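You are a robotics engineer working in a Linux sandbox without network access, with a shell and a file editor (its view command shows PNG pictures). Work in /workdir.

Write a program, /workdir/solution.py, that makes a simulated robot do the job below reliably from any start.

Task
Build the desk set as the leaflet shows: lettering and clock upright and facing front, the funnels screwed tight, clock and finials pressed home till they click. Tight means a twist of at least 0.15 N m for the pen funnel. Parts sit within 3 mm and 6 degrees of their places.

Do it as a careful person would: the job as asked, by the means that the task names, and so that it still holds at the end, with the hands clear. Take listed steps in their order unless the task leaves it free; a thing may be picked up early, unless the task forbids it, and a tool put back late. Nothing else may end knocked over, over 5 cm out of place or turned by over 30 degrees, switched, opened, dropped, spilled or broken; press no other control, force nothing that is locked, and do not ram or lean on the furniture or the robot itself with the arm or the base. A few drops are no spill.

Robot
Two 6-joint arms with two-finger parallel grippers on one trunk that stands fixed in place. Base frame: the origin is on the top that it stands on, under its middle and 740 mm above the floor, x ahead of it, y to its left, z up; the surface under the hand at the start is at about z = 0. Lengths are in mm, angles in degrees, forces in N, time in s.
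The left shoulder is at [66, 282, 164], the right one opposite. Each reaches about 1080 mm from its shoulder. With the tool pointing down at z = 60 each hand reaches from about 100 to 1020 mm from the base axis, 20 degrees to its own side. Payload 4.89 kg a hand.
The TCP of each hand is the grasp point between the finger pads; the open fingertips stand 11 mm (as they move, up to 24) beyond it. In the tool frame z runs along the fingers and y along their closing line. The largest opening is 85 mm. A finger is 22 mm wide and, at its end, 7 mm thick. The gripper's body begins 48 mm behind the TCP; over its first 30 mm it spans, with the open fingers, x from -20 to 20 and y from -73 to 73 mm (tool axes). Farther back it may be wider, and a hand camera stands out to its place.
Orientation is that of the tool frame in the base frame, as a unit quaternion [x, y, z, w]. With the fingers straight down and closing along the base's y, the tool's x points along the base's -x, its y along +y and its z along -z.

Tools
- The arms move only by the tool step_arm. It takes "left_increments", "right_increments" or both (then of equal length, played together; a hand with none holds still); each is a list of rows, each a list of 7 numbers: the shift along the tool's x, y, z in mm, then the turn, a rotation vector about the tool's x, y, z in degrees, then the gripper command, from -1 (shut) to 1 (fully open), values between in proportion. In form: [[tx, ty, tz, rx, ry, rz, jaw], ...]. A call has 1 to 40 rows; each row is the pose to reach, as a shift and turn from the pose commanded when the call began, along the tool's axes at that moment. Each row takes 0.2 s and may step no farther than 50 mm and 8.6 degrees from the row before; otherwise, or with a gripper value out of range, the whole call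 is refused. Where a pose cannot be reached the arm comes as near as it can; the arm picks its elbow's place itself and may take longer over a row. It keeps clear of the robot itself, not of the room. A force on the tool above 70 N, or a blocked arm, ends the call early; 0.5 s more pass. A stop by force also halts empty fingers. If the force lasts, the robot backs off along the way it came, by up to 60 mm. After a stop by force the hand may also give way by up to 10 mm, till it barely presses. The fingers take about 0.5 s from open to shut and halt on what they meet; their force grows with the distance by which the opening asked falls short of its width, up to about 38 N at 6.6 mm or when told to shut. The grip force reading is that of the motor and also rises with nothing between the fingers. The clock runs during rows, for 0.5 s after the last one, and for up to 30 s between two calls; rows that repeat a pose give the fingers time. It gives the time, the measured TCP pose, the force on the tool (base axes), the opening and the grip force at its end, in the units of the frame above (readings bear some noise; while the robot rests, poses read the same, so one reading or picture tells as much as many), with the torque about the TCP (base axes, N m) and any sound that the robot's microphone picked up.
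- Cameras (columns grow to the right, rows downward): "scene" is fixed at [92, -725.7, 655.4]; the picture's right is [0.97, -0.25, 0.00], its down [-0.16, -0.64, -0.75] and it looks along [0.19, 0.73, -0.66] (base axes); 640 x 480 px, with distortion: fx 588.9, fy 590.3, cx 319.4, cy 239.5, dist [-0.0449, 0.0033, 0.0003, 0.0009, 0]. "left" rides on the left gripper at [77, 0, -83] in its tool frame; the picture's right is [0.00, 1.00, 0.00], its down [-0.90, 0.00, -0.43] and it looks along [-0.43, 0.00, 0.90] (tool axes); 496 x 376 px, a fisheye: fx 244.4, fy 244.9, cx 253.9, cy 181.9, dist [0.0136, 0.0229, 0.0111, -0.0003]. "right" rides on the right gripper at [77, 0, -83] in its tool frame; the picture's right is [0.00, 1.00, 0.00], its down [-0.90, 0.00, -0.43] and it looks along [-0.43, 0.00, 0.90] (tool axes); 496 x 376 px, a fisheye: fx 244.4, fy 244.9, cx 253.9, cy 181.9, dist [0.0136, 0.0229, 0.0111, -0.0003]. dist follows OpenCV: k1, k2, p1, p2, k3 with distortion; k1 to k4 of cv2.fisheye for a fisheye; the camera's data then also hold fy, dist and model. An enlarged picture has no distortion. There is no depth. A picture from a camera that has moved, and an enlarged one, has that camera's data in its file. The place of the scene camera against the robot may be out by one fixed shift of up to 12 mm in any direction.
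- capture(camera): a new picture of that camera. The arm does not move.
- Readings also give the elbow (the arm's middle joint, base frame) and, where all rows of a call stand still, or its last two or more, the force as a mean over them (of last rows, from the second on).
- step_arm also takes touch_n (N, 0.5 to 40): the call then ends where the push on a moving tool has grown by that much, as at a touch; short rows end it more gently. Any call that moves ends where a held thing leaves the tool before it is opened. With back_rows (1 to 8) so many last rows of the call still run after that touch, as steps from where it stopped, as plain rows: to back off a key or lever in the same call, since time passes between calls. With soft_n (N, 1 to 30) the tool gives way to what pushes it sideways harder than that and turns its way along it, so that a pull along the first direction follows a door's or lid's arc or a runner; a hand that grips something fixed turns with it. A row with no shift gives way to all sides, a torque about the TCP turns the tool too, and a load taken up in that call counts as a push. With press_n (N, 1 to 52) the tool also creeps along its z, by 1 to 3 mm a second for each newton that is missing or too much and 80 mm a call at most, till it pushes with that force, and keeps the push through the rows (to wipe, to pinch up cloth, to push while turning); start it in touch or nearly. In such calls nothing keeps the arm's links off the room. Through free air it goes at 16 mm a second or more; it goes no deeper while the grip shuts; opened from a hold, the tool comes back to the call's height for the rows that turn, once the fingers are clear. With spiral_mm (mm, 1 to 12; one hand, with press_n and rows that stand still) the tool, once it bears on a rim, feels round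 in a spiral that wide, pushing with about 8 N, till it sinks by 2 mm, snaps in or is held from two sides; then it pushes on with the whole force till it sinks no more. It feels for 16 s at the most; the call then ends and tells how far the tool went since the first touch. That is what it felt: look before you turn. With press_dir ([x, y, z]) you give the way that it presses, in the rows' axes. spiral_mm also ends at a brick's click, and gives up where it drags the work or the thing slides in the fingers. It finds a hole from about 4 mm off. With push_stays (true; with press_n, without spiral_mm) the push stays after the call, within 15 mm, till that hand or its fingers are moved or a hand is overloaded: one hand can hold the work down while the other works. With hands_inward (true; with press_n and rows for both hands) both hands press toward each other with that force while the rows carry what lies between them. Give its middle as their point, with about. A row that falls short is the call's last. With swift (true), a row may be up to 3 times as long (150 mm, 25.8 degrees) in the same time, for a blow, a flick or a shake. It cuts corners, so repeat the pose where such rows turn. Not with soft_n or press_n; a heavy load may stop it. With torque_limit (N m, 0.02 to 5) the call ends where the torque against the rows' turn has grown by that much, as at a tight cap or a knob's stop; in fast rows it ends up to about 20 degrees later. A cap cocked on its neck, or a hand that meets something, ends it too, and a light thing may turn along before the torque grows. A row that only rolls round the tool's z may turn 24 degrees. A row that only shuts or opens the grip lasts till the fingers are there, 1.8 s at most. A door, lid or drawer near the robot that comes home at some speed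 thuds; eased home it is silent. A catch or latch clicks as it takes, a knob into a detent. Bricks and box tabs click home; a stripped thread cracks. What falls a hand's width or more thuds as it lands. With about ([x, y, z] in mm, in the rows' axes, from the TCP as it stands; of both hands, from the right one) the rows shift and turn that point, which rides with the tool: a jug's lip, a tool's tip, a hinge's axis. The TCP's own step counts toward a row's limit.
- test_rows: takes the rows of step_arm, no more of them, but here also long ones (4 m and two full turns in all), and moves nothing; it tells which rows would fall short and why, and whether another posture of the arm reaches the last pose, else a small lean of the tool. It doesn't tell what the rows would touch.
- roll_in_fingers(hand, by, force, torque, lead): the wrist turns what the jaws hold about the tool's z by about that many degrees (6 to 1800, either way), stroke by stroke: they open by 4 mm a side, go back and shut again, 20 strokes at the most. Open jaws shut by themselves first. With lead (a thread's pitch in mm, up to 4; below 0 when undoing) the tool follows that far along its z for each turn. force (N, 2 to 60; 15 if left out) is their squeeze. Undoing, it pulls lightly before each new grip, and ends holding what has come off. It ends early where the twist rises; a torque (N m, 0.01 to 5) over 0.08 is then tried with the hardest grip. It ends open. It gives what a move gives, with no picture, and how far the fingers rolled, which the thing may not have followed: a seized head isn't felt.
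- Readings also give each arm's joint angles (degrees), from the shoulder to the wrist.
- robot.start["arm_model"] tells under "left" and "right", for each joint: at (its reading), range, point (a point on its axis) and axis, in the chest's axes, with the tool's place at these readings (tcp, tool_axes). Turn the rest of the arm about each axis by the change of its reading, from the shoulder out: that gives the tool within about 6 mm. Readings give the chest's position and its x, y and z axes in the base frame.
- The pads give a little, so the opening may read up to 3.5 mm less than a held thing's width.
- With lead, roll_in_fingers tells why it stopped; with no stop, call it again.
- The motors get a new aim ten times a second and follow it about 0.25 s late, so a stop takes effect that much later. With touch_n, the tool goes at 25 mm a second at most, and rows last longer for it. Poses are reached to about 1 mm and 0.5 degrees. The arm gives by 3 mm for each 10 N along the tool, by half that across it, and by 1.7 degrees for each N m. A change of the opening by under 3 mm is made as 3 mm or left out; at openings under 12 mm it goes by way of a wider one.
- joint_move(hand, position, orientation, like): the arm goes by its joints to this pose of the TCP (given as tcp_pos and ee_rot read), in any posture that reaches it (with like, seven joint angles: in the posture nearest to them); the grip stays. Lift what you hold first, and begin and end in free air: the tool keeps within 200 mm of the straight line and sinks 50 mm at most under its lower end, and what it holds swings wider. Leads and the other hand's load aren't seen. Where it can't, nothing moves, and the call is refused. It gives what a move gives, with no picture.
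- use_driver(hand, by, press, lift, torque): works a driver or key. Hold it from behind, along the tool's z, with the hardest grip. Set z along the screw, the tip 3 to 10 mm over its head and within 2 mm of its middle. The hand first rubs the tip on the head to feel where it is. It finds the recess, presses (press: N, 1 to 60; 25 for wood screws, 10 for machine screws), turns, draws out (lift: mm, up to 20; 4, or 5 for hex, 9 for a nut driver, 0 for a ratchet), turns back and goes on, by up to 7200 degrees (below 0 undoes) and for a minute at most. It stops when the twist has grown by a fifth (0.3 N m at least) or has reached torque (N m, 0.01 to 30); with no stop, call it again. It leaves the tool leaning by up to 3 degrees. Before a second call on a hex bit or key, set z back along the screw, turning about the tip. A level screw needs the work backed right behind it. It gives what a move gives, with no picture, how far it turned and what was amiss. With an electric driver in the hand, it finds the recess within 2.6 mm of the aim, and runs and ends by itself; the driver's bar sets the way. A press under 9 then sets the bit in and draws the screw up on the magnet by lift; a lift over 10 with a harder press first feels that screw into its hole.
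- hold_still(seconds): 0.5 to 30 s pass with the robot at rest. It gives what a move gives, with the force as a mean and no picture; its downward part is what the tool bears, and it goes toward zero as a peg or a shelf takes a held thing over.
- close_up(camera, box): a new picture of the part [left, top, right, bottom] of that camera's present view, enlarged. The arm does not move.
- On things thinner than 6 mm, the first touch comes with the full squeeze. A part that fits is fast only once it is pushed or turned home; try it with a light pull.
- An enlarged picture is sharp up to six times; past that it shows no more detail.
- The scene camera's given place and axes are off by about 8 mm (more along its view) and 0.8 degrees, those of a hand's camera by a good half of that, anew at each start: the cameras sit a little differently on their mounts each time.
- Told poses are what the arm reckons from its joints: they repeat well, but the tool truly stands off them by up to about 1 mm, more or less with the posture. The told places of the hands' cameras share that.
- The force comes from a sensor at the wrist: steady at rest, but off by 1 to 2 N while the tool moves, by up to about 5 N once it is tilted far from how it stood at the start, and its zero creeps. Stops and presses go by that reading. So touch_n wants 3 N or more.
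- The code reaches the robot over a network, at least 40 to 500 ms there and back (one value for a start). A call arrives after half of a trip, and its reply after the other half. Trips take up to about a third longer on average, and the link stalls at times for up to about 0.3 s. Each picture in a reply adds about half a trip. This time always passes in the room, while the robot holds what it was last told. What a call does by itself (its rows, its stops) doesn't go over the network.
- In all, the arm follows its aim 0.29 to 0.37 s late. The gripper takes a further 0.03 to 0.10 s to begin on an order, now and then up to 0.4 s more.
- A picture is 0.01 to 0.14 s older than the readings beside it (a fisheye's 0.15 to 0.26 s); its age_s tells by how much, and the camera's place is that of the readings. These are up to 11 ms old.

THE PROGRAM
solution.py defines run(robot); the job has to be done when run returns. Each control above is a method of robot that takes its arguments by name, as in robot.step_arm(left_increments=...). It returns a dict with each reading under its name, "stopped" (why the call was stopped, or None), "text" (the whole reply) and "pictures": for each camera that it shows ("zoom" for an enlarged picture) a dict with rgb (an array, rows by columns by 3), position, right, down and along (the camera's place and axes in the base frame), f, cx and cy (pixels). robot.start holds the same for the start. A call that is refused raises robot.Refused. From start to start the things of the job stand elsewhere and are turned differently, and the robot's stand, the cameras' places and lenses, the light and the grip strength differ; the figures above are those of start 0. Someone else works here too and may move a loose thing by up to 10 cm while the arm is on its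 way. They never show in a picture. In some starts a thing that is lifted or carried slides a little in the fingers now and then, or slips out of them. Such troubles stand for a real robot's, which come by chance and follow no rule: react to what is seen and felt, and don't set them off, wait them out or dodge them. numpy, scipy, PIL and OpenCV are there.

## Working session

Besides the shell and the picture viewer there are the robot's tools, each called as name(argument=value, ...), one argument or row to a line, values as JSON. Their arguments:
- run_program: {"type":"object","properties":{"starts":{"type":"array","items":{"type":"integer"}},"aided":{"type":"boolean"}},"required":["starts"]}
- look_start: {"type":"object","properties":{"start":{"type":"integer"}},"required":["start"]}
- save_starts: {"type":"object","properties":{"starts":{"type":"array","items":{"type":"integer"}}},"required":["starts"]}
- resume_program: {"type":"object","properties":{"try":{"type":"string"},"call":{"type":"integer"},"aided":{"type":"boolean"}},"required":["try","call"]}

Start 0 reads:
t: 0.0
left_tcp_pos: [517.9, 306.4, 285.9]
left_ee_rot: [-0.001, 1.0, 0.0, 0.0]
left_force: [0.0, 0.0, 0.0]
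left_wrist_torque: [0.0, 0.0, 0.0]
left_gripper_width: 85.3
left_grasp_force: 0.1
left_joint angles: [-2.6, -4.7, 0.0, 103.5, 98.7, 90.0, -2.5]
left_elbow: [24.9, 411.1, 588.1]
right_tcp_pos: [538.8, -156.6, 253.6]
right_ee_rot: [0.0, 1.0, 0.0, 0.0]
right_force: [0.0, 0.0, 0.0]
right_wrist_torque: [0.0, 0.0, 0.0]
right_gripper_width: 85.3
right_grasp_force: 0.0
right_joint angles: [14.6, 6.5, 0.0, 96.8, 103.4, 90.0, 14.6]
right_elbow: [105.0, -401.0, 586.0]
chest position: [0.1, 0.0, 164.0]
chest axes: [[1.0, 0.0, 0.0], [0.0, 1.0, 0.0], [0.0, 0.0, 1.0]]
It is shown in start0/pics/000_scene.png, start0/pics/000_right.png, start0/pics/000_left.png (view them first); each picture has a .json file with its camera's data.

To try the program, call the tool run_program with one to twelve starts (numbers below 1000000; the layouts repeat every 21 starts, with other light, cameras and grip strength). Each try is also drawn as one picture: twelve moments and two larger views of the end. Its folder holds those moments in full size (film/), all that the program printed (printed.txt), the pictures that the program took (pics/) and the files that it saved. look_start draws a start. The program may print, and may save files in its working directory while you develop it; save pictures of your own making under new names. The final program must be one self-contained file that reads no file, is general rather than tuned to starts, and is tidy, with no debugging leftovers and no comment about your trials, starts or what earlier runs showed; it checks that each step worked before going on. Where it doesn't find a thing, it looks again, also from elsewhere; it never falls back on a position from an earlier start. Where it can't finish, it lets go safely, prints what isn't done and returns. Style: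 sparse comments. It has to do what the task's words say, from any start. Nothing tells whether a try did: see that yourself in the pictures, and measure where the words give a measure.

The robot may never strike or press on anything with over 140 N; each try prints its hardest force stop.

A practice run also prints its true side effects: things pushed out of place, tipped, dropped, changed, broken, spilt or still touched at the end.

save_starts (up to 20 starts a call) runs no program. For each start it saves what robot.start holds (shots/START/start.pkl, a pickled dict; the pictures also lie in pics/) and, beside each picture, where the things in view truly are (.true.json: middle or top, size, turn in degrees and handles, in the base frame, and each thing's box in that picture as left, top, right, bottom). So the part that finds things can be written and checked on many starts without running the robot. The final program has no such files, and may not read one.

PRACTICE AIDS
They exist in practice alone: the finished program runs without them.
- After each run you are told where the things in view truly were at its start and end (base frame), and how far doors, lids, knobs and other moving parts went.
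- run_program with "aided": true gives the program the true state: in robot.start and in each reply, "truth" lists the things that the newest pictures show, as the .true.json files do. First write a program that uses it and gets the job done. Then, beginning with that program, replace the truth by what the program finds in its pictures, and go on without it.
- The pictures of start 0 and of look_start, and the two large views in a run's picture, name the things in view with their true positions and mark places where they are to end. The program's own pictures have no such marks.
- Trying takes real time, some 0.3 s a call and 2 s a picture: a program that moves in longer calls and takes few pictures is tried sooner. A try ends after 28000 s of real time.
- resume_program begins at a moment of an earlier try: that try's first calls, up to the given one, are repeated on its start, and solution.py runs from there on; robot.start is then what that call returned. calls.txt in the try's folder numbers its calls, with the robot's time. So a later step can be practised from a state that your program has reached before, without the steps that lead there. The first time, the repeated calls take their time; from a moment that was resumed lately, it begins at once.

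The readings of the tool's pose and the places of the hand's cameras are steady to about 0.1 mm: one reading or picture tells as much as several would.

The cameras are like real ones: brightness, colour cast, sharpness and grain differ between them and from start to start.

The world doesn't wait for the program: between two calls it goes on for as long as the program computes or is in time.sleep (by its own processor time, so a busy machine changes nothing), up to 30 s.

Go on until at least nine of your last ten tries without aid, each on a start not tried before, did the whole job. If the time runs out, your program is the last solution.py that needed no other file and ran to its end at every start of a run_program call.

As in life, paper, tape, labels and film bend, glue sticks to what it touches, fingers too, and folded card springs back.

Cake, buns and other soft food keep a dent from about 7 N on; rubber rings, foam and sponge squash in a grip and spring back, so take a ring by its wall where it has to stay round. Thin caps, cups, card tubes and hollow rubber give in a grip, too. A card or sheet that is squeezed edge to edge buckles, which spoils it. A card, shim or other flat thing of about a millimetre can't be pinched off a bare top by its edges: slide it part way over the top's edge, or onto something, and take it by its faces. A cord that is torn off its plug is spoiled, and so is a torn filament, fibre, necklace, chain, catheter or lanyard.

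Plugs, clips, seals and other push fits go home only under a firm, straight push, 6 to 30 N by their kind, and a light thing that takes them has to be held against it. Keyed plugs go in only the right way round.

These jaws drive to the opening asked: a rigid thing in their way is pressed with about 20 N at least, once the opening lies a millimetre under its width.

```bash
cd /workdir; ls -laR . | head -60; cat start0/pics/*.json; nproc; free -g; python3 -c "import cv2, scipy, numpy; print(cv2.__version__, scipy.__version__, numpy.__version__)"
```

```text
.:
total 16
drwxr-xr-x  4 agent agent 4096 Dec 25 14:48 .
drwxr-xr-x 22 root  root  4096 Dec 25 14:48 ..
drwxr-xr-x  2 agent agent 4096 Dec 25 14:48 pics
drwxr-xr-x  3 agent agent 4096 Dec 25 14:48 start0

./pics:
total 8
drwxr-xr-x 2 agent agent 4096 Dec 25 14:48 .
drwxr-xr-x 4 agent agent 4096 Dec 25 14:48 ..

./start0:
total 12
drwxr-xr-x 3 agent agent 4096 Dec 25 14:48 .
drwxr-xr-x 4 agent agent 4096 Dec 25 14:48 ..
drwxr-xr-x 2 agent agent 4096 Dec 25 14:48 pics

./start0/pics:
total 1004
drwxr-xr-x 2 agent agent   4096 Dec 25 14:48 .
drwxr-xr-x 3 agent agent   4096 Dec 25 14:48 ..
-rw-r--r-- 1 agent agent    268 Jan  1  1970 000_left.json
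-rw-r--r-- 1 agent agent 289340 Jan  1  1970 000_left.png
-rw-r--r-- 1 agent agent    271 Jan  1  1970 000_right.json
-rw-r--r-- 1 agent agent 299350 Jan  1  1970 000_right.png
-rw-r--r-- 1 agent agent    273 Jan  1  1970 000_scene.json
-rw-r--r-- 1 agent agent 410569 Jan  1  1970 000_scene.png
{"position": [441.8, 306.2, 368.4], "right": [-0.0016, 1.0, -0.0008], "down": [0.9032, 0.0018, 0.4293], "along": [0.4293, -0.0001, -0.9032], "f": 244.4, "cx": 253.9, "cy": 181.9, "fy": 244.9, "dist": [0.0136, 0.0229, 0.0111, -0.0003], "model": "fisheye", "age_s": 0.2}{"position": [462.0, -155.9, 337.2], "right": [0.0006, 1.0, -0.0005], "down": [0.9031, -0.0003, 0.4293], "along": [0.4293, -0.0006, -0.9031], "f": 244.4, "cx": 253.9, "cy": 181.9, "fy": 244.9, "dist": [0.0136, 0.0229, 0.0111, -0.0003], "model": "fisheye", "age_s": 0.177}{"position": [92.0, -725.7, 655.4], "right": [0.9683, -0.2498, 0.0], "down": [-0.1645, -0.6379, -0.7523], "along": [0.1879, 0.7285, -0.6588], "f": 588.9, "cx": 319.4, "cy": 239.5, "fy": 590.3, "dist": [-0.0449, 0.0033, 0.0003, 0.0009, 0], "model": "radial", "age_s": 0.064}2
               total        used        free      shared  buff/cache   available
Mem:               3           0           3           0           0           3
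Swap:              0           0           0
4.12.0 1.16.1 2.3.5
```

View /workdir/start0/pics/000_scene.png

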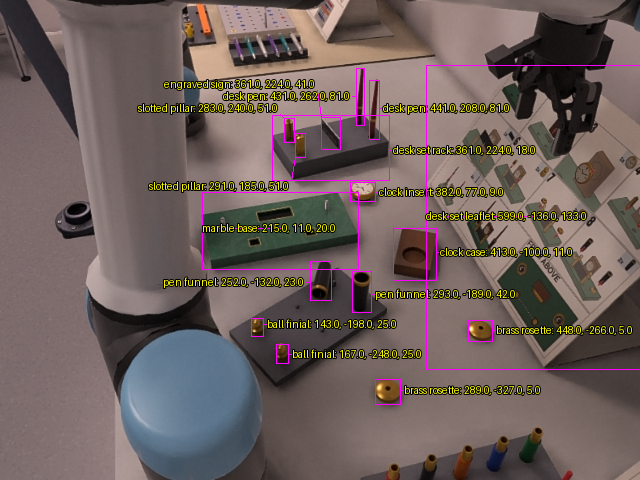

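View /workdir/start0/pics/000_right.png

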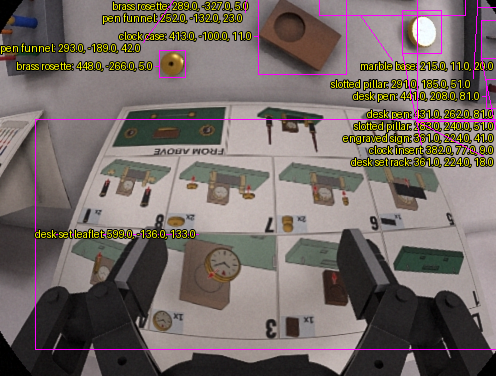

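View /workdir/start0/pics/000_left.png

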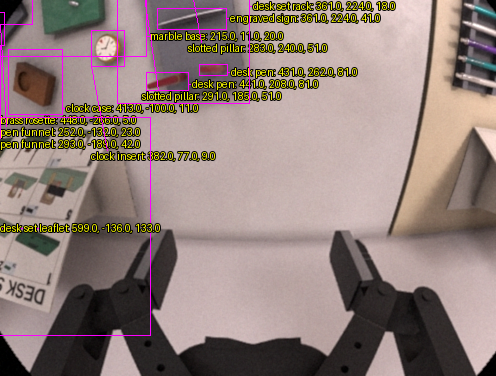

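save_starts(
  starts=[0,1,2,3,4,5,6,7,8,9,10,11,12,13,14,15,16,17,18,19],
)

```text
shots/0: start.pkl, pics/000_scene.true.json, pics/000_right.true.json, pics/000_left.true.json
shots/1: start.pkl, pics/000_scene.true.json, pics/000_right.true.json, pics/000_left.true.json
shots/2: start.pkl, pics/000_scene.true.json, pics/000_right.true.json, pics/000_left.true.json
shots/3: start.pkl, pics/000_scene.true.json, pics/000_right.true.json, pics/000_left.true.json
shots/4: start.pkl, pics/000_scene.true.json, pics/000_right.true.json, pics/000_left.true.json
shots/5: start.pkl, pics/000_scene.true.json, pics/000_right.true.json, pics/000_left.true.json
shots/6: start.pkl, pics/000_scene.true.json, pics/000_right.true.json, pics/000_left.true.json
shots/7: start.pkl, pics/000_scene.true.json, pics/000_right.true.json, pics/000_left.true.json
shots/8: start.pkl, pics/000_scene.true.json, pics/000_right.true.json, pics/000_left.true.json
shots/9: start.pkl, pics/000_scene.true.json, pics/000_right.true.json, pics/000_left.true.json
shots/10: start.pkl, pics/000_scene.true.json, pics/000_right.true.json, pics/000_left.true.json
shots/11: start.pkl, pics/000_scene.true.json, pics/000_right.true.json, pics/000_left.true.json
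shots/12: start.pkl, pics/000_scene.true.json, pics/000_right.true.json, pics/000_left.true.json
shots/13: start.pkl, pics/000_scene.true.json, pics/000_right.true.json, pics/000_left.true.json
shots/14: start.pkl, pics/000_scene.true.json, pics/000_right.true.json, pics/000_left.true.json
shots/15: start.pkl, pics/000_scene.true.json, pics/000_right.true.json, pics/000_left.true.json
shots/16: start.pkl, pics/000_scene.true.json, pics/000_right.true.json, pics/000_left.true.json
shots/17: start.pkl, pics/000_scene.true.json, pics/000_right.true.json, pics/000_left.true.json
shots/18: start.pkl, pics/000_scene.true.json, pics/000_right.true.json, pics/000_left.true.json
shots/19: start.pkl, pics/000_scene.true.json, pics/000_right.true.json, pics/000_left.true.json
```

look_start(
  start=1,
)

```text
t: 0.0
left_tcp_pos: [637.5, 252.9, 274.4]
left_ee_rot: [0.0, 1.0, 0.0, 0.0]
left_force: [0.0, 0.0, 0.0]
left_wrist_torque: [0.0, 0.0, 0.0]
left_gripper_width: 85.2
left_grasp_force: 0.1
left_joint angles: [3.3, 13.4, 0.0, 85.5, 98.9, 90.0, 3.3]
left_elbow: [158.0, 407.1, 577.2]
right_tcp_pos: [509.8, -233.0, 350.8]
right_ee_rot: [-0.001, 1.0, -0.001, -0.001]
right_force: [0.0, 0.0, 0.0]
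right_wrist_torque: [0.0, 0.0, 0.0]
right_gripper_width: 85.2
right_grasp_force: 0.1
right_joint angles: [6.7, -3.1, 0.0, 92.5, 89.3, 90.1, 6.6]
right_elbow: [36.1, -415.9, 588.0]
chest position: [0.0, 0.1, 164.3]
chest axes: [[1.0, 0.0, 0.0], [0.0, 1.0, 0.0], [0.0, 0.0, 1.0]]
pictures: runs/002_start1/pics/000_scene.png, runs/002_start1/pics/000_right.png, runs/002_start1/pics/000_left.png
```

```bash
cd /workdir; ls -R shots/0 runs; cat shots/0/pics/000_scene.true.json; echo; python3 -c "
import pickle
d=pickle.load(open('shots/0/start.pkl','rb'))
for k,v in d.items():
    if k=='pictures':
        for c,p in v.items(): print(c,{a:(b if a!='rgb' else b.shape) for a,b in p.items()})
    else: print(k,':',v)
"
```

```text
runs:
002_start1

runs/002_start1:
pics

runs/002_start1/pics:
000_left.json
000_left.png
000_right.json
000_right.png
000_scene.json
000_scene.png

shots/0:
pics
start.pkl

shots/0/pics:
000_left.json
000_left.png
000_left.true.json
000_right.json
000_right.png
000_right.true.json
000_scene.json
000_scene.png
000_scene.true.json
{"time_s": 0.0, "things": [{"name": "marble base", "centre": [215.0, 11.0, 20.0], "size": [240.0, 116.0, 39.0], "yaw": 1.0, "tilt": 0, "foot_top_z": [0.0, 39.0], "box": [202, 192, 358, 269]}, {"name": "brass rosette", "centre": [448.0, -266.0, 5.0], "size": [32.0, 32.0, 9.0], "yaw": -15.0, "tilt": 0, "foot_top_z": [0.0, 9.0], "box": [468, 320, 492, 341]}, {"name": "desk pen", "centre": [431.0, 262.0, 81.0], "size": [11.0, 11.0, 150.0], "yaw": -81.0, "tilt": 2, "foot_top_z": [6.0, 156.0], "box": [356, 68, 364, 125]}, {"name": "slotted pillar", "centre": [283.0, 240.0, 51.0], "size": [14.0, 14.0, 58.0], "yaw": -81.0, "tilt": 0, "foot_top_z": [22.0, 80.0], "box": [284, 118, 294, 142]}, {"name": "brass rosette", "centre": [289.0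, -327.0, 5.0], "size": [32.0, 32.0, 9.0], "yaw": 51.0, "tilt": 0, "foot_top_z": [0.0, 9.0], "box": [375, 379, 400, 404]}, {"name": "desk pen", "centre": [441.0, 208.0, 81.0], "size": [11.0, 11.0, 150.0], "yaw": -81.0, "tilt": 2, "foot_top_z": [6.0, 156.0], "box": [369, 80, 379, 139]}, {"name": "slotted pillar", "centre": [291.0, 185.0, 51.0], "size": [14.0, 14.0, 58.0], "yaw": -171.0, "tilt": 0, "foot_top_z": [22.0, 80.0], "box": [295, 133, 305, 157]}, {"name": "engraved sign", "centre": [361.0, 224.0, 41.0], "size": [85.0, 2.0, 34.0], "yaw": -81.0, "tilt": 0, "foot_top_z": [24.0, 58.0], "box": [321, 117, 340, 149]}, {"name": "clock case", "centre": [413.0, -100.0, 11.0], "size": [56.0, 88.0, 22.0], "yaw": 152.0, "tilt": 0, "foot_top_z": [0.0, 22.0], "box": [393, 228, 436, 280]}, {"name": "pen funnel", "centre": [252.0, -132.0, 23.0], "size": [24.0, 24.0, 60.0], "yaw": 67.0, "tilt": 88, "foot_top_z": [10.0, 36.0], "box": [310, 261, 331, 300]}, {"name": "ball finial", "centre": [143.0, -198.0, 25.0], "size": [16.0, 16.0, 25.0], "yaw": -65.0, "tilt": 0, "foot_top_z": [12.0, 37.0], "box": [251, 318, 263, 336]}, {"name": "pen funnel", "centre": [293.0, -189.0, 42.0], "size": [24.0, 24.0, 60.0], "yaw": -65.0, "tilt": 0, "foot_top_z": [12.0, 72.0], "box": [352, 271, 371, 312]}, {"name": "ball finial", "centre": [167.0, -248.0, 25.0], "size": [16.0, 16.0, 25.0], "yaw": -65.0, "tilt": 0, "foot_top_z": [12.0, 37.0], "box": [276, 344, 288, 363]}, {"name": "clock insert", "centre": [382.0, 77.0, 9.0], "size": [45.0, 45.0, 17.0], "yaw": 121.0, "tilt": 0, "foot_top_z": [0.0, 17.0], "box": [350, 182, 375, 201]}, {"name": "desk set leaflet", "centre": [599.0, -136.0, 133.0], "size": [420.0, 193.0, 265.0], "yaw": -90.0, "tilt": 0, "foot_top_z": [0.0, 265.0], "box": [426, 65, 645, 369]},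 {"name": "desk set rack", "centre": [361.0, 224.0, 18.0], "size": [110.0, 200.0, 36.0], "yaw": -81.0, "tilt": 0, "foot_top_z": [0.0, 36.0], "box": [272, 115, 389, 180]}]}
stopped : None
text : t: 0.0
left_tcp_pos: [517.9, 306.4, 285.9]
left_ee_rot: [-0.001, 1.0, 0.0, 0.0]
left_force: [0.0, 0.0, 0.0]
left_wrist_torque: [0.0, 0.0, 0.0]
left_gripper_width: 85.3
left_grasp_force: 0.1
left_joint angles: [-2.6, -4.7, 0.0, 103.5, 98.7, 90.0, -2.5]
left_elbow: [24.9, 411.1, 588.1]
right_tcp_pos: [538.8, -156.6, 253.6]
right_ee_rot: [0.0, 1.0, 0.0, 0.0]
right_force: [0.0, 0.0, 0.0]
right_wrist_torque: [0.0, 0.0, 0.0]
right_gripper_width: 85.3
right_grasp_force: 0.0
right_joint angles: [14.6, 6.5, 0.0, 96.8, 103.4, 90.0, 14.6]
right_elbow: [105.0, -401.0, 586.0]
chest position: [0.1, 0.0, 164.0]
chest axes: [[1.0, 0.0, 0.0], [0.0, 1.0, 0.0], [0.0, 0.0, 1.0]]
t : 0.0
left_tcp_pos : [517.9, 306.4, 285.9]
left_ee_rot : [-0.001, 1.0, 0.0, 0.0]
left_force : [0.0, 0.0, 0.0]
left_wrist_torque : [0.0, 0.0, 0.0]
left_gripper_width : 85.3
left_grasp_force : 0.1
left_joint angles : [-2.6, -4.7, 0.0, 103.5, 98.7, 90.0, -2.5]
left_elbow : [24.9, 411.1, 588.1]
right_tcp_pos : [538.8, -156.6, 253.6]
right_ee_rot : [0.0, 1.0, 0.0, 0.0]
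right_force : [0.0, 0.0, 0.0]
right_wrist_torque : [0.0, 0.0, 0.0]
right_gripper_width : 85.3
right_grasp_force : 0.0
right_joint angles : [14.6, 6.5, 0.0, 96.8, 103.4, 90.0, 14.6]
right_elbow : [105.0, -401.0, 586.0]
chest position : [0.1, 0.0, 164.0]
chest axes : [[1.0, 0.0, 0.0], [0.0, 1.0, 0.0], [0.0, 0.0, 1.0]]
scene {'position': array([  92. , -725.7,  655.4]), 'right': array([ 0.9683, -0.2498,  0.    ]), 'down': array([-0.1645, -0.6379, -0.7523]), 'along': array([ 0.1879,  0.7285, -0.6588]), 'f': 588.9, 'cx': 319.4, 'cy': 239.5, 'fy': 590.3, 'dist': array([-0.0449,  0.0033,  0.0003,  0.0009,  0.    ]), 'model': 'radial', 'age_s': 0.064, 'rgb': (480, 640, 3)}
right {'position': array([ 462. , -155.9,  337.2]), 'right': array([ 6.e-04,  1.e+00, -5.e-04]), 'down': array([ 9.031e-01, -3.000e-04,  4.293e-01]), 'along': array([ 4.293e-01, -6.000e-04, -9.031e-01]), 'f': 244.4, 'cx': 253.9, 'cy': 181.9, 'fy': 244.9, 'dist': array([ 0.0136,  0.0229,  0.0111, -0.0003]), 'model': 'fisheye', 'age_s': 0.177, 'rgb': (376, 496, 3)}
left {'position': array([441.8, 306.2, 368.4]), 'right': array([-1.6e-03,  1.0e+00, -8.0e-04]), 'down': array([0.9032, 0.0018, 0.4293]), 'along': array([ 4.293e-01, -1.000e-04, -9.032e-01]), 'f': 244.4, 'cx': 253.9, 'cy': 181.9, 'fy': 244.9, 'dist': array([ 0.0136,  0.0229,  0.0111, -0.0003]), 'model': 'fisheye', 'age_s': 0.2, 'rgb': (376, 496, 3)}
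arm_model : {'left': {'at': [-2.57, -4.74, 0.0, 103.48, 98.74, 89.98, -2.46], 'range': [[-170.0, 170.0], [-95.0, 112.0], [0.0, 0.0], [2.0, 164.0], [-66.0, 273.0], [-170.0, 170.0], [-175.0, 175.0]], 'point': [[60.0, 420.0, 0.0], [66.2, 282.1, 0.0], [66.2, 282.1, 0.0], [25.2, 411.4, 423.6], [412.3, 428.8, 364.0], [418.0, 301.9, 364.0], [517.9, 306.4, 264.0]], 'axis': [[0.0, 0.0, -1.0], [-0.0448, 0.999, 0.0], [0.0, 0.0, 0.0], [-0.0448, 0.999, 0.0], [0.0448, -0.999, 0.0], [0.999, 0.0448, 0.0], [0.0, 0.0004, 1.0]], 'slides': [False, False, False, False, False, False, False], 'tcp': [517.9, 306.3, 122.0], 'tool_axes': [[-1.0, -0.0019, 0.0], [-0.0019, 1.0, -0.0004], [0.0, -0.0004, -1.0]]}, 'right': {'at': [14.63, 6.54, 0.0, 96.82, 103.38, 90.0, 14.64], 'range': [[-170.0, 170.0], [-95.0, 112.0], [0.0, 0.0], [2.0, 164.0], [-66.0, 273.0], [-170.0, 170.0], [-175.0, 175.0]], 'point': [[60.0, -420.0, 0.0], [25.1, -286.5, 0.0], [25.1, -286.5, 0.0], [105.1, -401.0, 422.3], [474.1, -304.7, 331.6], [442.0, -181.8, 331.6], [538.8, -156.5, 231.6]], 'axis': [[0.0, 0.0, 1.0], [-0.2526, 0.9676, 0.0], [0.0, 0.0, 0.0], [-0.2526, 0.9676, 0.0], [0.2526, -0.9676, 0.0], [-0.9676, -0.2526, -0.0001], [0.0001, 0.0, -1.0]], 'slides': [False, False, False, False, False, False, False], 'tcp': [538.8, -156.5, 89.6], 'tool_axes': [[-1.0, 0.0002, -0.0001], [0.0002, 1.0, 0.0], [0.0001, 0.0, -1.0]]}}
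```

View /workdir/runs/002_start1/pics/000_scene.png

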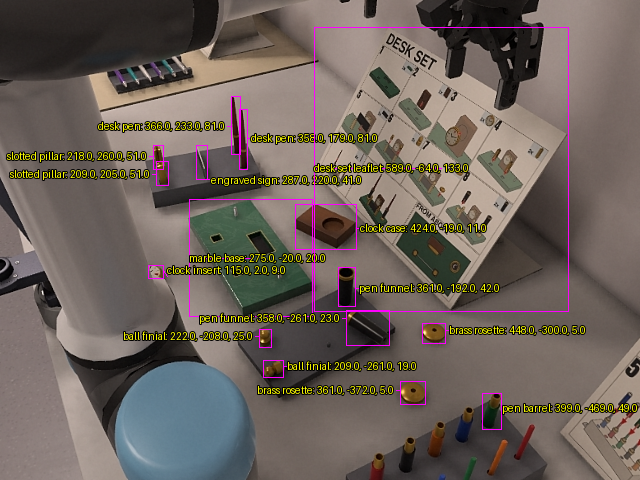

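```bash
cd /workdir; cat > tab.py <<'E'
import json,sys,glob
for s in range(int(sys.argv[1]),int(sys.argv[2])):
    th={}
    for c in ['scene','left','right']:
        for t in json.load(open(f'shots/{s}/pics/000_{c}.true.json'))['things']:
            th[(t['name'],tuple(t['centre']))]=t
    print('==',s)
    out={}
    for k in sorted(th):
        t=th[k]
        out.setdefault(t['name'],[]).append(f"{[int(v) for v in t['centre']]} y{int(t['yaw'])} t{t['tilt']}")
    print(' | '.join(f"{n.split()[-1]}: "+'; '.join(v) for n,v in out.items()))
E
python3 tab.py 0 20
python3 - <<'E'
import cv2,numpy as np
for k in range(0,20,6):
    ims=[cv2.imread(f'/workdir/shots/{s}/pics/000_scene.png') for s in range(k,min(k+6,20))]
    while len(ims)<6: ims.append(ims[0]*0)
    cv2.imwrite(f'/workdir/pics/m{k}.png',np.vstack([np.hstack(ims[:3]),np.hstack(ims[3:])]))
E
```

```text
== 0
finial: [143, -198, 25] y-65 t0; [167, -248, 25] y-65 t0 | rosette: [289, -327, 5] y51 t0; [448, -266, 5] y-15 t0 | case: [413, -100, 11] y152 t0 | insert: [382, 77, 9] y121 t0 | pen: [431, 262, 81] y-81 t2; [441, 208, 81] y-81 t2 | leaflet: [599, -136, 133] y-90 t0 | rack: [361, 224, 18] y-81 t0 | sign: [361, 224, 41] y-81 t0 | base: [215, 11, 20] y1 t0 | funnel: [252, -132, 23] y67 t88; [293, -189, 42] y-65 t0 | pillar: [283, 240, 51] y-81 t0; [291, 185, 51] y-171 t0
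== 1
finial: [209, -261, 19] y-100 t93; [222, -208, 25] y-83 t0 | rosette: [361, -372, 5] y-64 t0; [448, -300, 5] y87 t0 | case: [424, -19, 11] y-155 t0 | insert: [115, 2, 9] y-124 t0 | pen: [358, 179, 81] y-100 t2; [366, 233, 81] y-100 t2 | leaflet: [589, -64, 133] y-89 t0 | sign: [287, 220, 41] y-100 t0 | base: [275, -20, 20] y-90 t0 | barrel: [399, -469, 49] y-90 t0 | funnel: [358, -261, 23] y-3 t88; [361, -192, 42] y-83 t0 | pillar: [209, 205, 51] y170 t0; [218, 260, 51] y-100 t0
== 2
finial: [250, -232, 20] y22 t93; [266, -305, 25] y-83 t0 | rosette: [185, -295, 5] y91 t0; [474, -328, 5] y110 t0 | case: [406, -58, 11] y-40 t0 | insert: [401, 88, 9] y-78 t0 | pen: [312, 60, 81] y-101 t2; [320, 114, 81] y-101 t2 | leaflet: [597, 18, 133] y-88 t0 | sign: [241, 102, 41] y-101 t0 | base: [195, -114, 20] y-172 t0 | funnel: [399, -233, 42] y-83 t0; [405, -289, 42] y-83 t0 | refill: [400, -572, 55] y-90 t1 | pillar: [162, 88, 51] y169 t0; [172, 143, 51] y-101 t0
== 3
finial: [244, -263, 25] y-90 t0; [259, -210, 19] y22 t95 | rosette: [265, -367, 5] y14 t0; [448, -121, 5] y38 t0 | case: [271, 67, 11] y5 t0 | insert: [386, 68, 9] y61 t0 | pen: [344, 183, 81] y-98 t2; [350, 237, 81] y-98 t2 | leaflet: [614, 36, 133] y-93 t0 | sign: [272, 222, 41] y-98 t0 | base: [135, -31, 20] y86 t0 | funnel: [384, -263, 42] y-90 t0; [384, -207, 42] y-90 t0 | pillar: [194, 204, 51] y172 t0; [202, 260, 51] y-98 t0 | board: [314, -235, 11] y-90 t0
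== 4
finial: [237, -195, 25] y-88 t0; [239, -251, 25] y-88 t0 | rosette: [477, -343, 5] y139 t0 | case: [431, -72, 11] y176 t0 | insert: [447, 35, 9] y-77 t0 | pen: [371, 260, 81] y-80 t2; [382, 207, 81] y-80 t2 | leaflet: [596, -33, 133] y-90 t0 | sign: [301, 222, 41] y-80 t0 | base: [243, -14, 20] y-128 t0 | barrel: [359, -469, 49] y-90 t0; [399, -469, 49] y-90 t0 | funnel: [361, -234, 23] y49 t88; [377, -190, 42] y-88 t0 | pillar: [223, 237, 51] y-80 t0; [232, 181, 51] y-170 t0
== 5
finial: [170, -328, 25] y-73 t0; [171, -383, 19] y-172 t93 | rosette: [-26, -202, 5] y178 t0; [81, -107, 5] y173 t0 | case: [362, -31, 11] y151 t0 | insert: [182, 301, 9] y-132 t0 | pen: [345, 190, 81] y-85 t2; [351, 136, 81] y-85 t2 | leaflet: [565, -18, 133] y-87 t0 | sign: [272, 158, 41] y-85 t0 | base: [215, -80, 20] y-91 t0 | barrel: [349, -519, 49] y-90 t0 | funnel: [304, -288, 42] y-73 t0; [320, -341, 42] y-73 t0 | pillar: [195, 180, 51] y-85 t0; [200, 124, 51] y-175 t0
== 6
finial: [282, -284, 25] y-86 t0; [294, -235, 20] y37 t93 | rosette: [155, -130, 5] y92 t0; [392, -376, 5] y126 t0 | case: [420, -10, 11] y101 t0 | insert: [139, -38, 9] y92 t0 | pen: [401, 274, 81] y-73 t2; [418, 223, 81] y-73 t2 | leaflet: [613, -106, 133] y-86 t0 | rack: [336, 227, 18] y-73 t0 | sign: [336, 227, 41] y-73 t0 | base: [275, -20, 20] y-90 t0 | funnel: [418, -219, 42] y-86 t0; [422, -275, 42] y-86 t0 | pillar: [257, 233, 51] y-73 t0; [273, 179, 51] y-163 t0
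== 7
finial: [226, -363, 19] y-172 t93; [231, -291, 25] y-87 t0 | rosette: [115, -100, 5] y110 t0; [153, -367, 5] y-88 t0 | case: [385, -118, 11] y26 t0 | insert: [370, 26, 9] y120 t0 | pen: [255, 218, 81] y-68 t2; [277, 168, 81] y-68 t2 | sign: [195, 166, 41] y-68 t0 | base: [227, -90, 20] y-90 t0 | barrel: [349, -519, 49] y-90 t0 | funnel: [370, -282, 42] y-87 t0; [374, -338, 42] y-87 t0 | refill: [350, -572, 55] y-90 t1 | pillar: [115, 164, 51] y-68 t0; [136, 112, 51] y-158 t0
== 8
finial: [286, -364, 19] y-155 t93; [286, -294, 25] y-78 t0 | rosette: [166, -310, 5] y95 t0; [381, -363, 14] y-98 t42 | case: [340, -104, 11] y19 t0 | insert: [438, 31, 9] y10 t0 | pen: [388, 242, 81] y-70 t2; [409, 191, 81] y-70 t2 | leaflet: [604, -127, 133] y-94 t0 | sign: [327, 191, 41] y-70 t0 | base: [193, -59, 20] y86 t0 | funnel: [423, -264, 42] y-78 t0; [435, -319, 42] y-78 t0 | refill: [399, -572, 55] y-90 t1 | pillar: [247, 192, 51] y-70 t0; [266, 139, 51] y-160 t0
== 9
finial: [197, -219, 25] y-103 t0; [210, -164, 25] y-103 t0 | rosette: [128, -51, 5] y174 t0; [406, -114, 5] y-29 t0 | case: [154, 40, 11] y15 t0 | insert: [420, -29, 9] y105 t0 | pen: [340, 287, 81] y-76 t2; [355, 235, 81] y-76 t2 | leaflet: [595, 43, 133] y-83 t0 | sign: [274, 243, 41] y-76 t0 | base: [293, 10, 20] y-86 t0 | barrel: [399, -419, 49] y-90 t0 | funnel: [318, -260, 23] y-59 t88; [346, -196, 42] y-103 t0 | pillar: [194, 252, 51] y-76 t0; [208, 198, 51] y-166 t0
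== 10
finial: [206, -312, 20] y145 t93; [239, -375, 25] y-77 t0 | rosette: [328, -125, 5] y-180 t0; [478, -356, 5] y166 t0 | case: [411, -191, 11] y80 t0 | insert: [370, 16, 9] y96 t0 | pen: [403, 231, 81] y-74 t2; [419, 180, 81] y-74 t2 | leaflet: [616, -30, 133] y-87 t0 | sign: [338, 186, 41] y-74 t0 | base: [217, -58, 20] y-98 t0 | barrel: [399, -519, 49] y-90 t0 | funnel: [362, -288, 42] y-77 t0; [375, -342, 42] y-77 t0 | pillar: [258, 193, 51] y-74 t0; [273, 139, 51] y-164 t0
== 11
finial: [293, -315, 25] y-91 t0; [294, -259, 25] y-91 t0 | rosette: [350, -393, 5] y143 t0; [413, -82, 5] y108 t0 | case: [315, -101, 11] y-27 t0 | insert: [398, 17, 9] y108 t0 | pen: [325, 135, 81] y-92 t2; [325, 189, 81] y-92 t2 | leaflet: [561, 55, 133] y-91 t0 | sign: [249, 166, 41] y-92 t0 | base: [179, -93, 20] y-92 t0 | funnel: [433, -318, 42] y-91 t0; [447, -248, 23] y-80 t88 | refill: [400, -572, 55] y-90 t1 | pillar: [173, 140, 51] y178 t0; [175, 196, 51] y-92 t0
== 12
finial: [185, -296, 19] y-23 t93; [194, -257, 25] y-90 t0 | rosette: [132, -289, 5] y156 t0; [257, -237, 17] y10 t0 | case: [87, -158, 11] y-85 t0 | insert: [370, -395, 9] y66 t0 | pen: [237, 132, 81] y-107 t2; [251, 184, 81] y-107 t2 | leaflet: [531, 44, 133] y-82 t0 | rack: [172, 182, 18] y-107 t0 | sign: [172, 182, 41] y-107 t0 | base: [290, -62, 20] y95 t0 | funnel: [334, -313, 42] y-90 t0; [335, -236, 23] y-51 t88 | pillar: [92, 177, 51] y163 t0; [108, 231, 51] y-107 t0
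== 13
finial: [234, -205, 25] y-90 t0; [247, -241, 19] y-111 t93 | rosette: [255, -340, 5] y123 t0; [358, -353, 5] y-122 t0 | case: [403, 30, 11] y-21 t0 | pen: [399, 255, 81] y-82 t2; [408, 202, 81] y-82 t2 | leaflet: [625, -49, 133] y-89 t0 | rack: [328, 219, 18] y-82 t0 | sign: [328, 219, 41] y-82 t0 | base: [260, -30, 20] y-83 t0 | barrel: [399, -469, 49] y-90 t0 | funnel: [390, -256, 23] y155 t88; [418, -213, 19] y-46 t71 | pillar: [250, 236, 51] y-82 t0; [258, 180, 51] y-172 t0
== 14
finial: [283, -350, 25] y-83 t0; [297, -387, 19] y-110 t93 | rosette: [156, -301, 5] y77 t0; [331, -313, 14] y-39 t44 | case: [320, -221, 11] y68 t0 | insert: [358, -76, 9] y-35 t0 | pen: [321, 144, 81] y-79 t2; [333, 91, 81] y-79 t2 | sign: [253, 104, 41] y-79 t0 | base: [158, -128, 20] y-81 t0 | barrel: [359, -569, 49] y-90 t0; [399, -569, 49] y-90 t0 | funnel: [419, -349, 23] y-113 t88; [428, -389, 42] y-83 t0 | pillar: [173, 117, 51] y-79 t0; [184, 62, 51] y-169 t0
== 15
finial: [200, -207, 25] y-90 t0; [200, -151, 25] y-90 t0 | rosette: [51, -158, 5] y80 t0; [356, -277, 5] y33 t0 | case: [348, 9, 11] y-91 t0 | insert: [256, 357, 9] y22 t0 | pen: [340, 209, 81] y-90 t2; [344, 262, 81] y-97 t7 | sign: [263, 237, 41] y-90 t0 | base: [160, 33, 20] y112 t0 | barrel: [349, -419, 49] y-90 t0 | funnel: [340, -152, 42] y-90 t0; [359, -191, 23] y148 t88 | refill: [349, -472, 55] y-90 t1 | pillar: [188, 210, 51] y180 t0; [188, 266, 51] y-90 t0
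== 16
finial: [277, 13, 25] y-94 t0; [287, -44, 19] y147 t93 | rosette: [190, -40, 5] y45 t0; [380, 136, 5] y100 t0 | case: [179, -167, 11] y44 t0 | insert: [531, 470, 9] y164 t0 | pen: [367, 485, 81] y-52 t2; [402, 444, 81] y-52 t2 | leaflet: [615, 61, 133] y-91 t0 | sign: [324, 418, 41] y-52 t0 | base: [147, 172, 20] y-155 t0 | funnel: [417, 3, 42] y-94 t0; [424, -60, 23] y121 t88 | pillar: [247, 394, 51] y-52 t0; [282, 350, 51] y-142 t0 | board: [345, -20, 11] y-94 t0
== 17
finial: [286, -315, 20] y40 t93; [292, -388, 19] y-99 t93 | rosette: [149, -41, 5] y-52 t0; [405, -99, 5] y163 t0 | case: [413, -207, 11] y-178 t0 | insert: [123, 38, 9] y114 t0 | pen: [390, 83, 81] y-105 t2; [402, 136, 81] y-105 t2 | sign: [323, 130, 41] y-105 t0 | base: [275, -120, 20] y-90 t0 | barrel: [359, -569, 49] y-90 t0; [399, -569, 49] y-90 t0 | funnel: [438, -307, 42] y-86 t0; [442, -363, 42] y-86 t0 | pillar: [244, 122, 51] y165 t0; [258, 176, 51] y-105 t0
== 18
finial: [244, -363, 25] y-90 t0; [244, -307, 25] y-90 t0 | rosette: [135, -290, 5] y-134 t0; [377, -470, 5] y142 t0 | case: [404, -63, 11] y-164 t0 | insert: [250, -38, 9] y32 t0 | pen: [421, 53, 81] y-103 t2; [431, 106, 81] y-103 t2 | leaflet: [594, -50, 133] y-93 t0 | rack: [352, 97, 18] y-103 t0 | sign: [352, 97, 41] y-103 t0 | base: [183, -174, 20] y9 t0 | funnel: [384, -363, 42] y-90 t0; [384, -307, 42] y-90 t0 | pillar: [273, 87, 51] y167 t0; [285, 141, 51] y-103 t0
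== 19
finial: [199, -315, 19] y58 t93; [203, -271, 25] y-88 t0 | rosette: [410, -367, 5] y9 t0; [412, -445, 5] y137 t0 | case: [404, -175, 11] y-179 t0 | insert: [414, -60, 9] y114 t0 | pen: [284, 24, 81] y-128 t2; [316, 68, 81] y-128 t2 | leaflet: [577, -147, 133] y-92 t0 | sign: [241, 94, 41] y-128 t0 | base: [190, -119, 20] y9 t0 | barrel: [399, -569, 49] y-90 t0 | funnel: [343, -266, 42] y-88 t0; [345, -322, 42] y-88 t0 | pillar: [164, 118, 51] y142 t0; [199, 162, 51] y-128 t0
```

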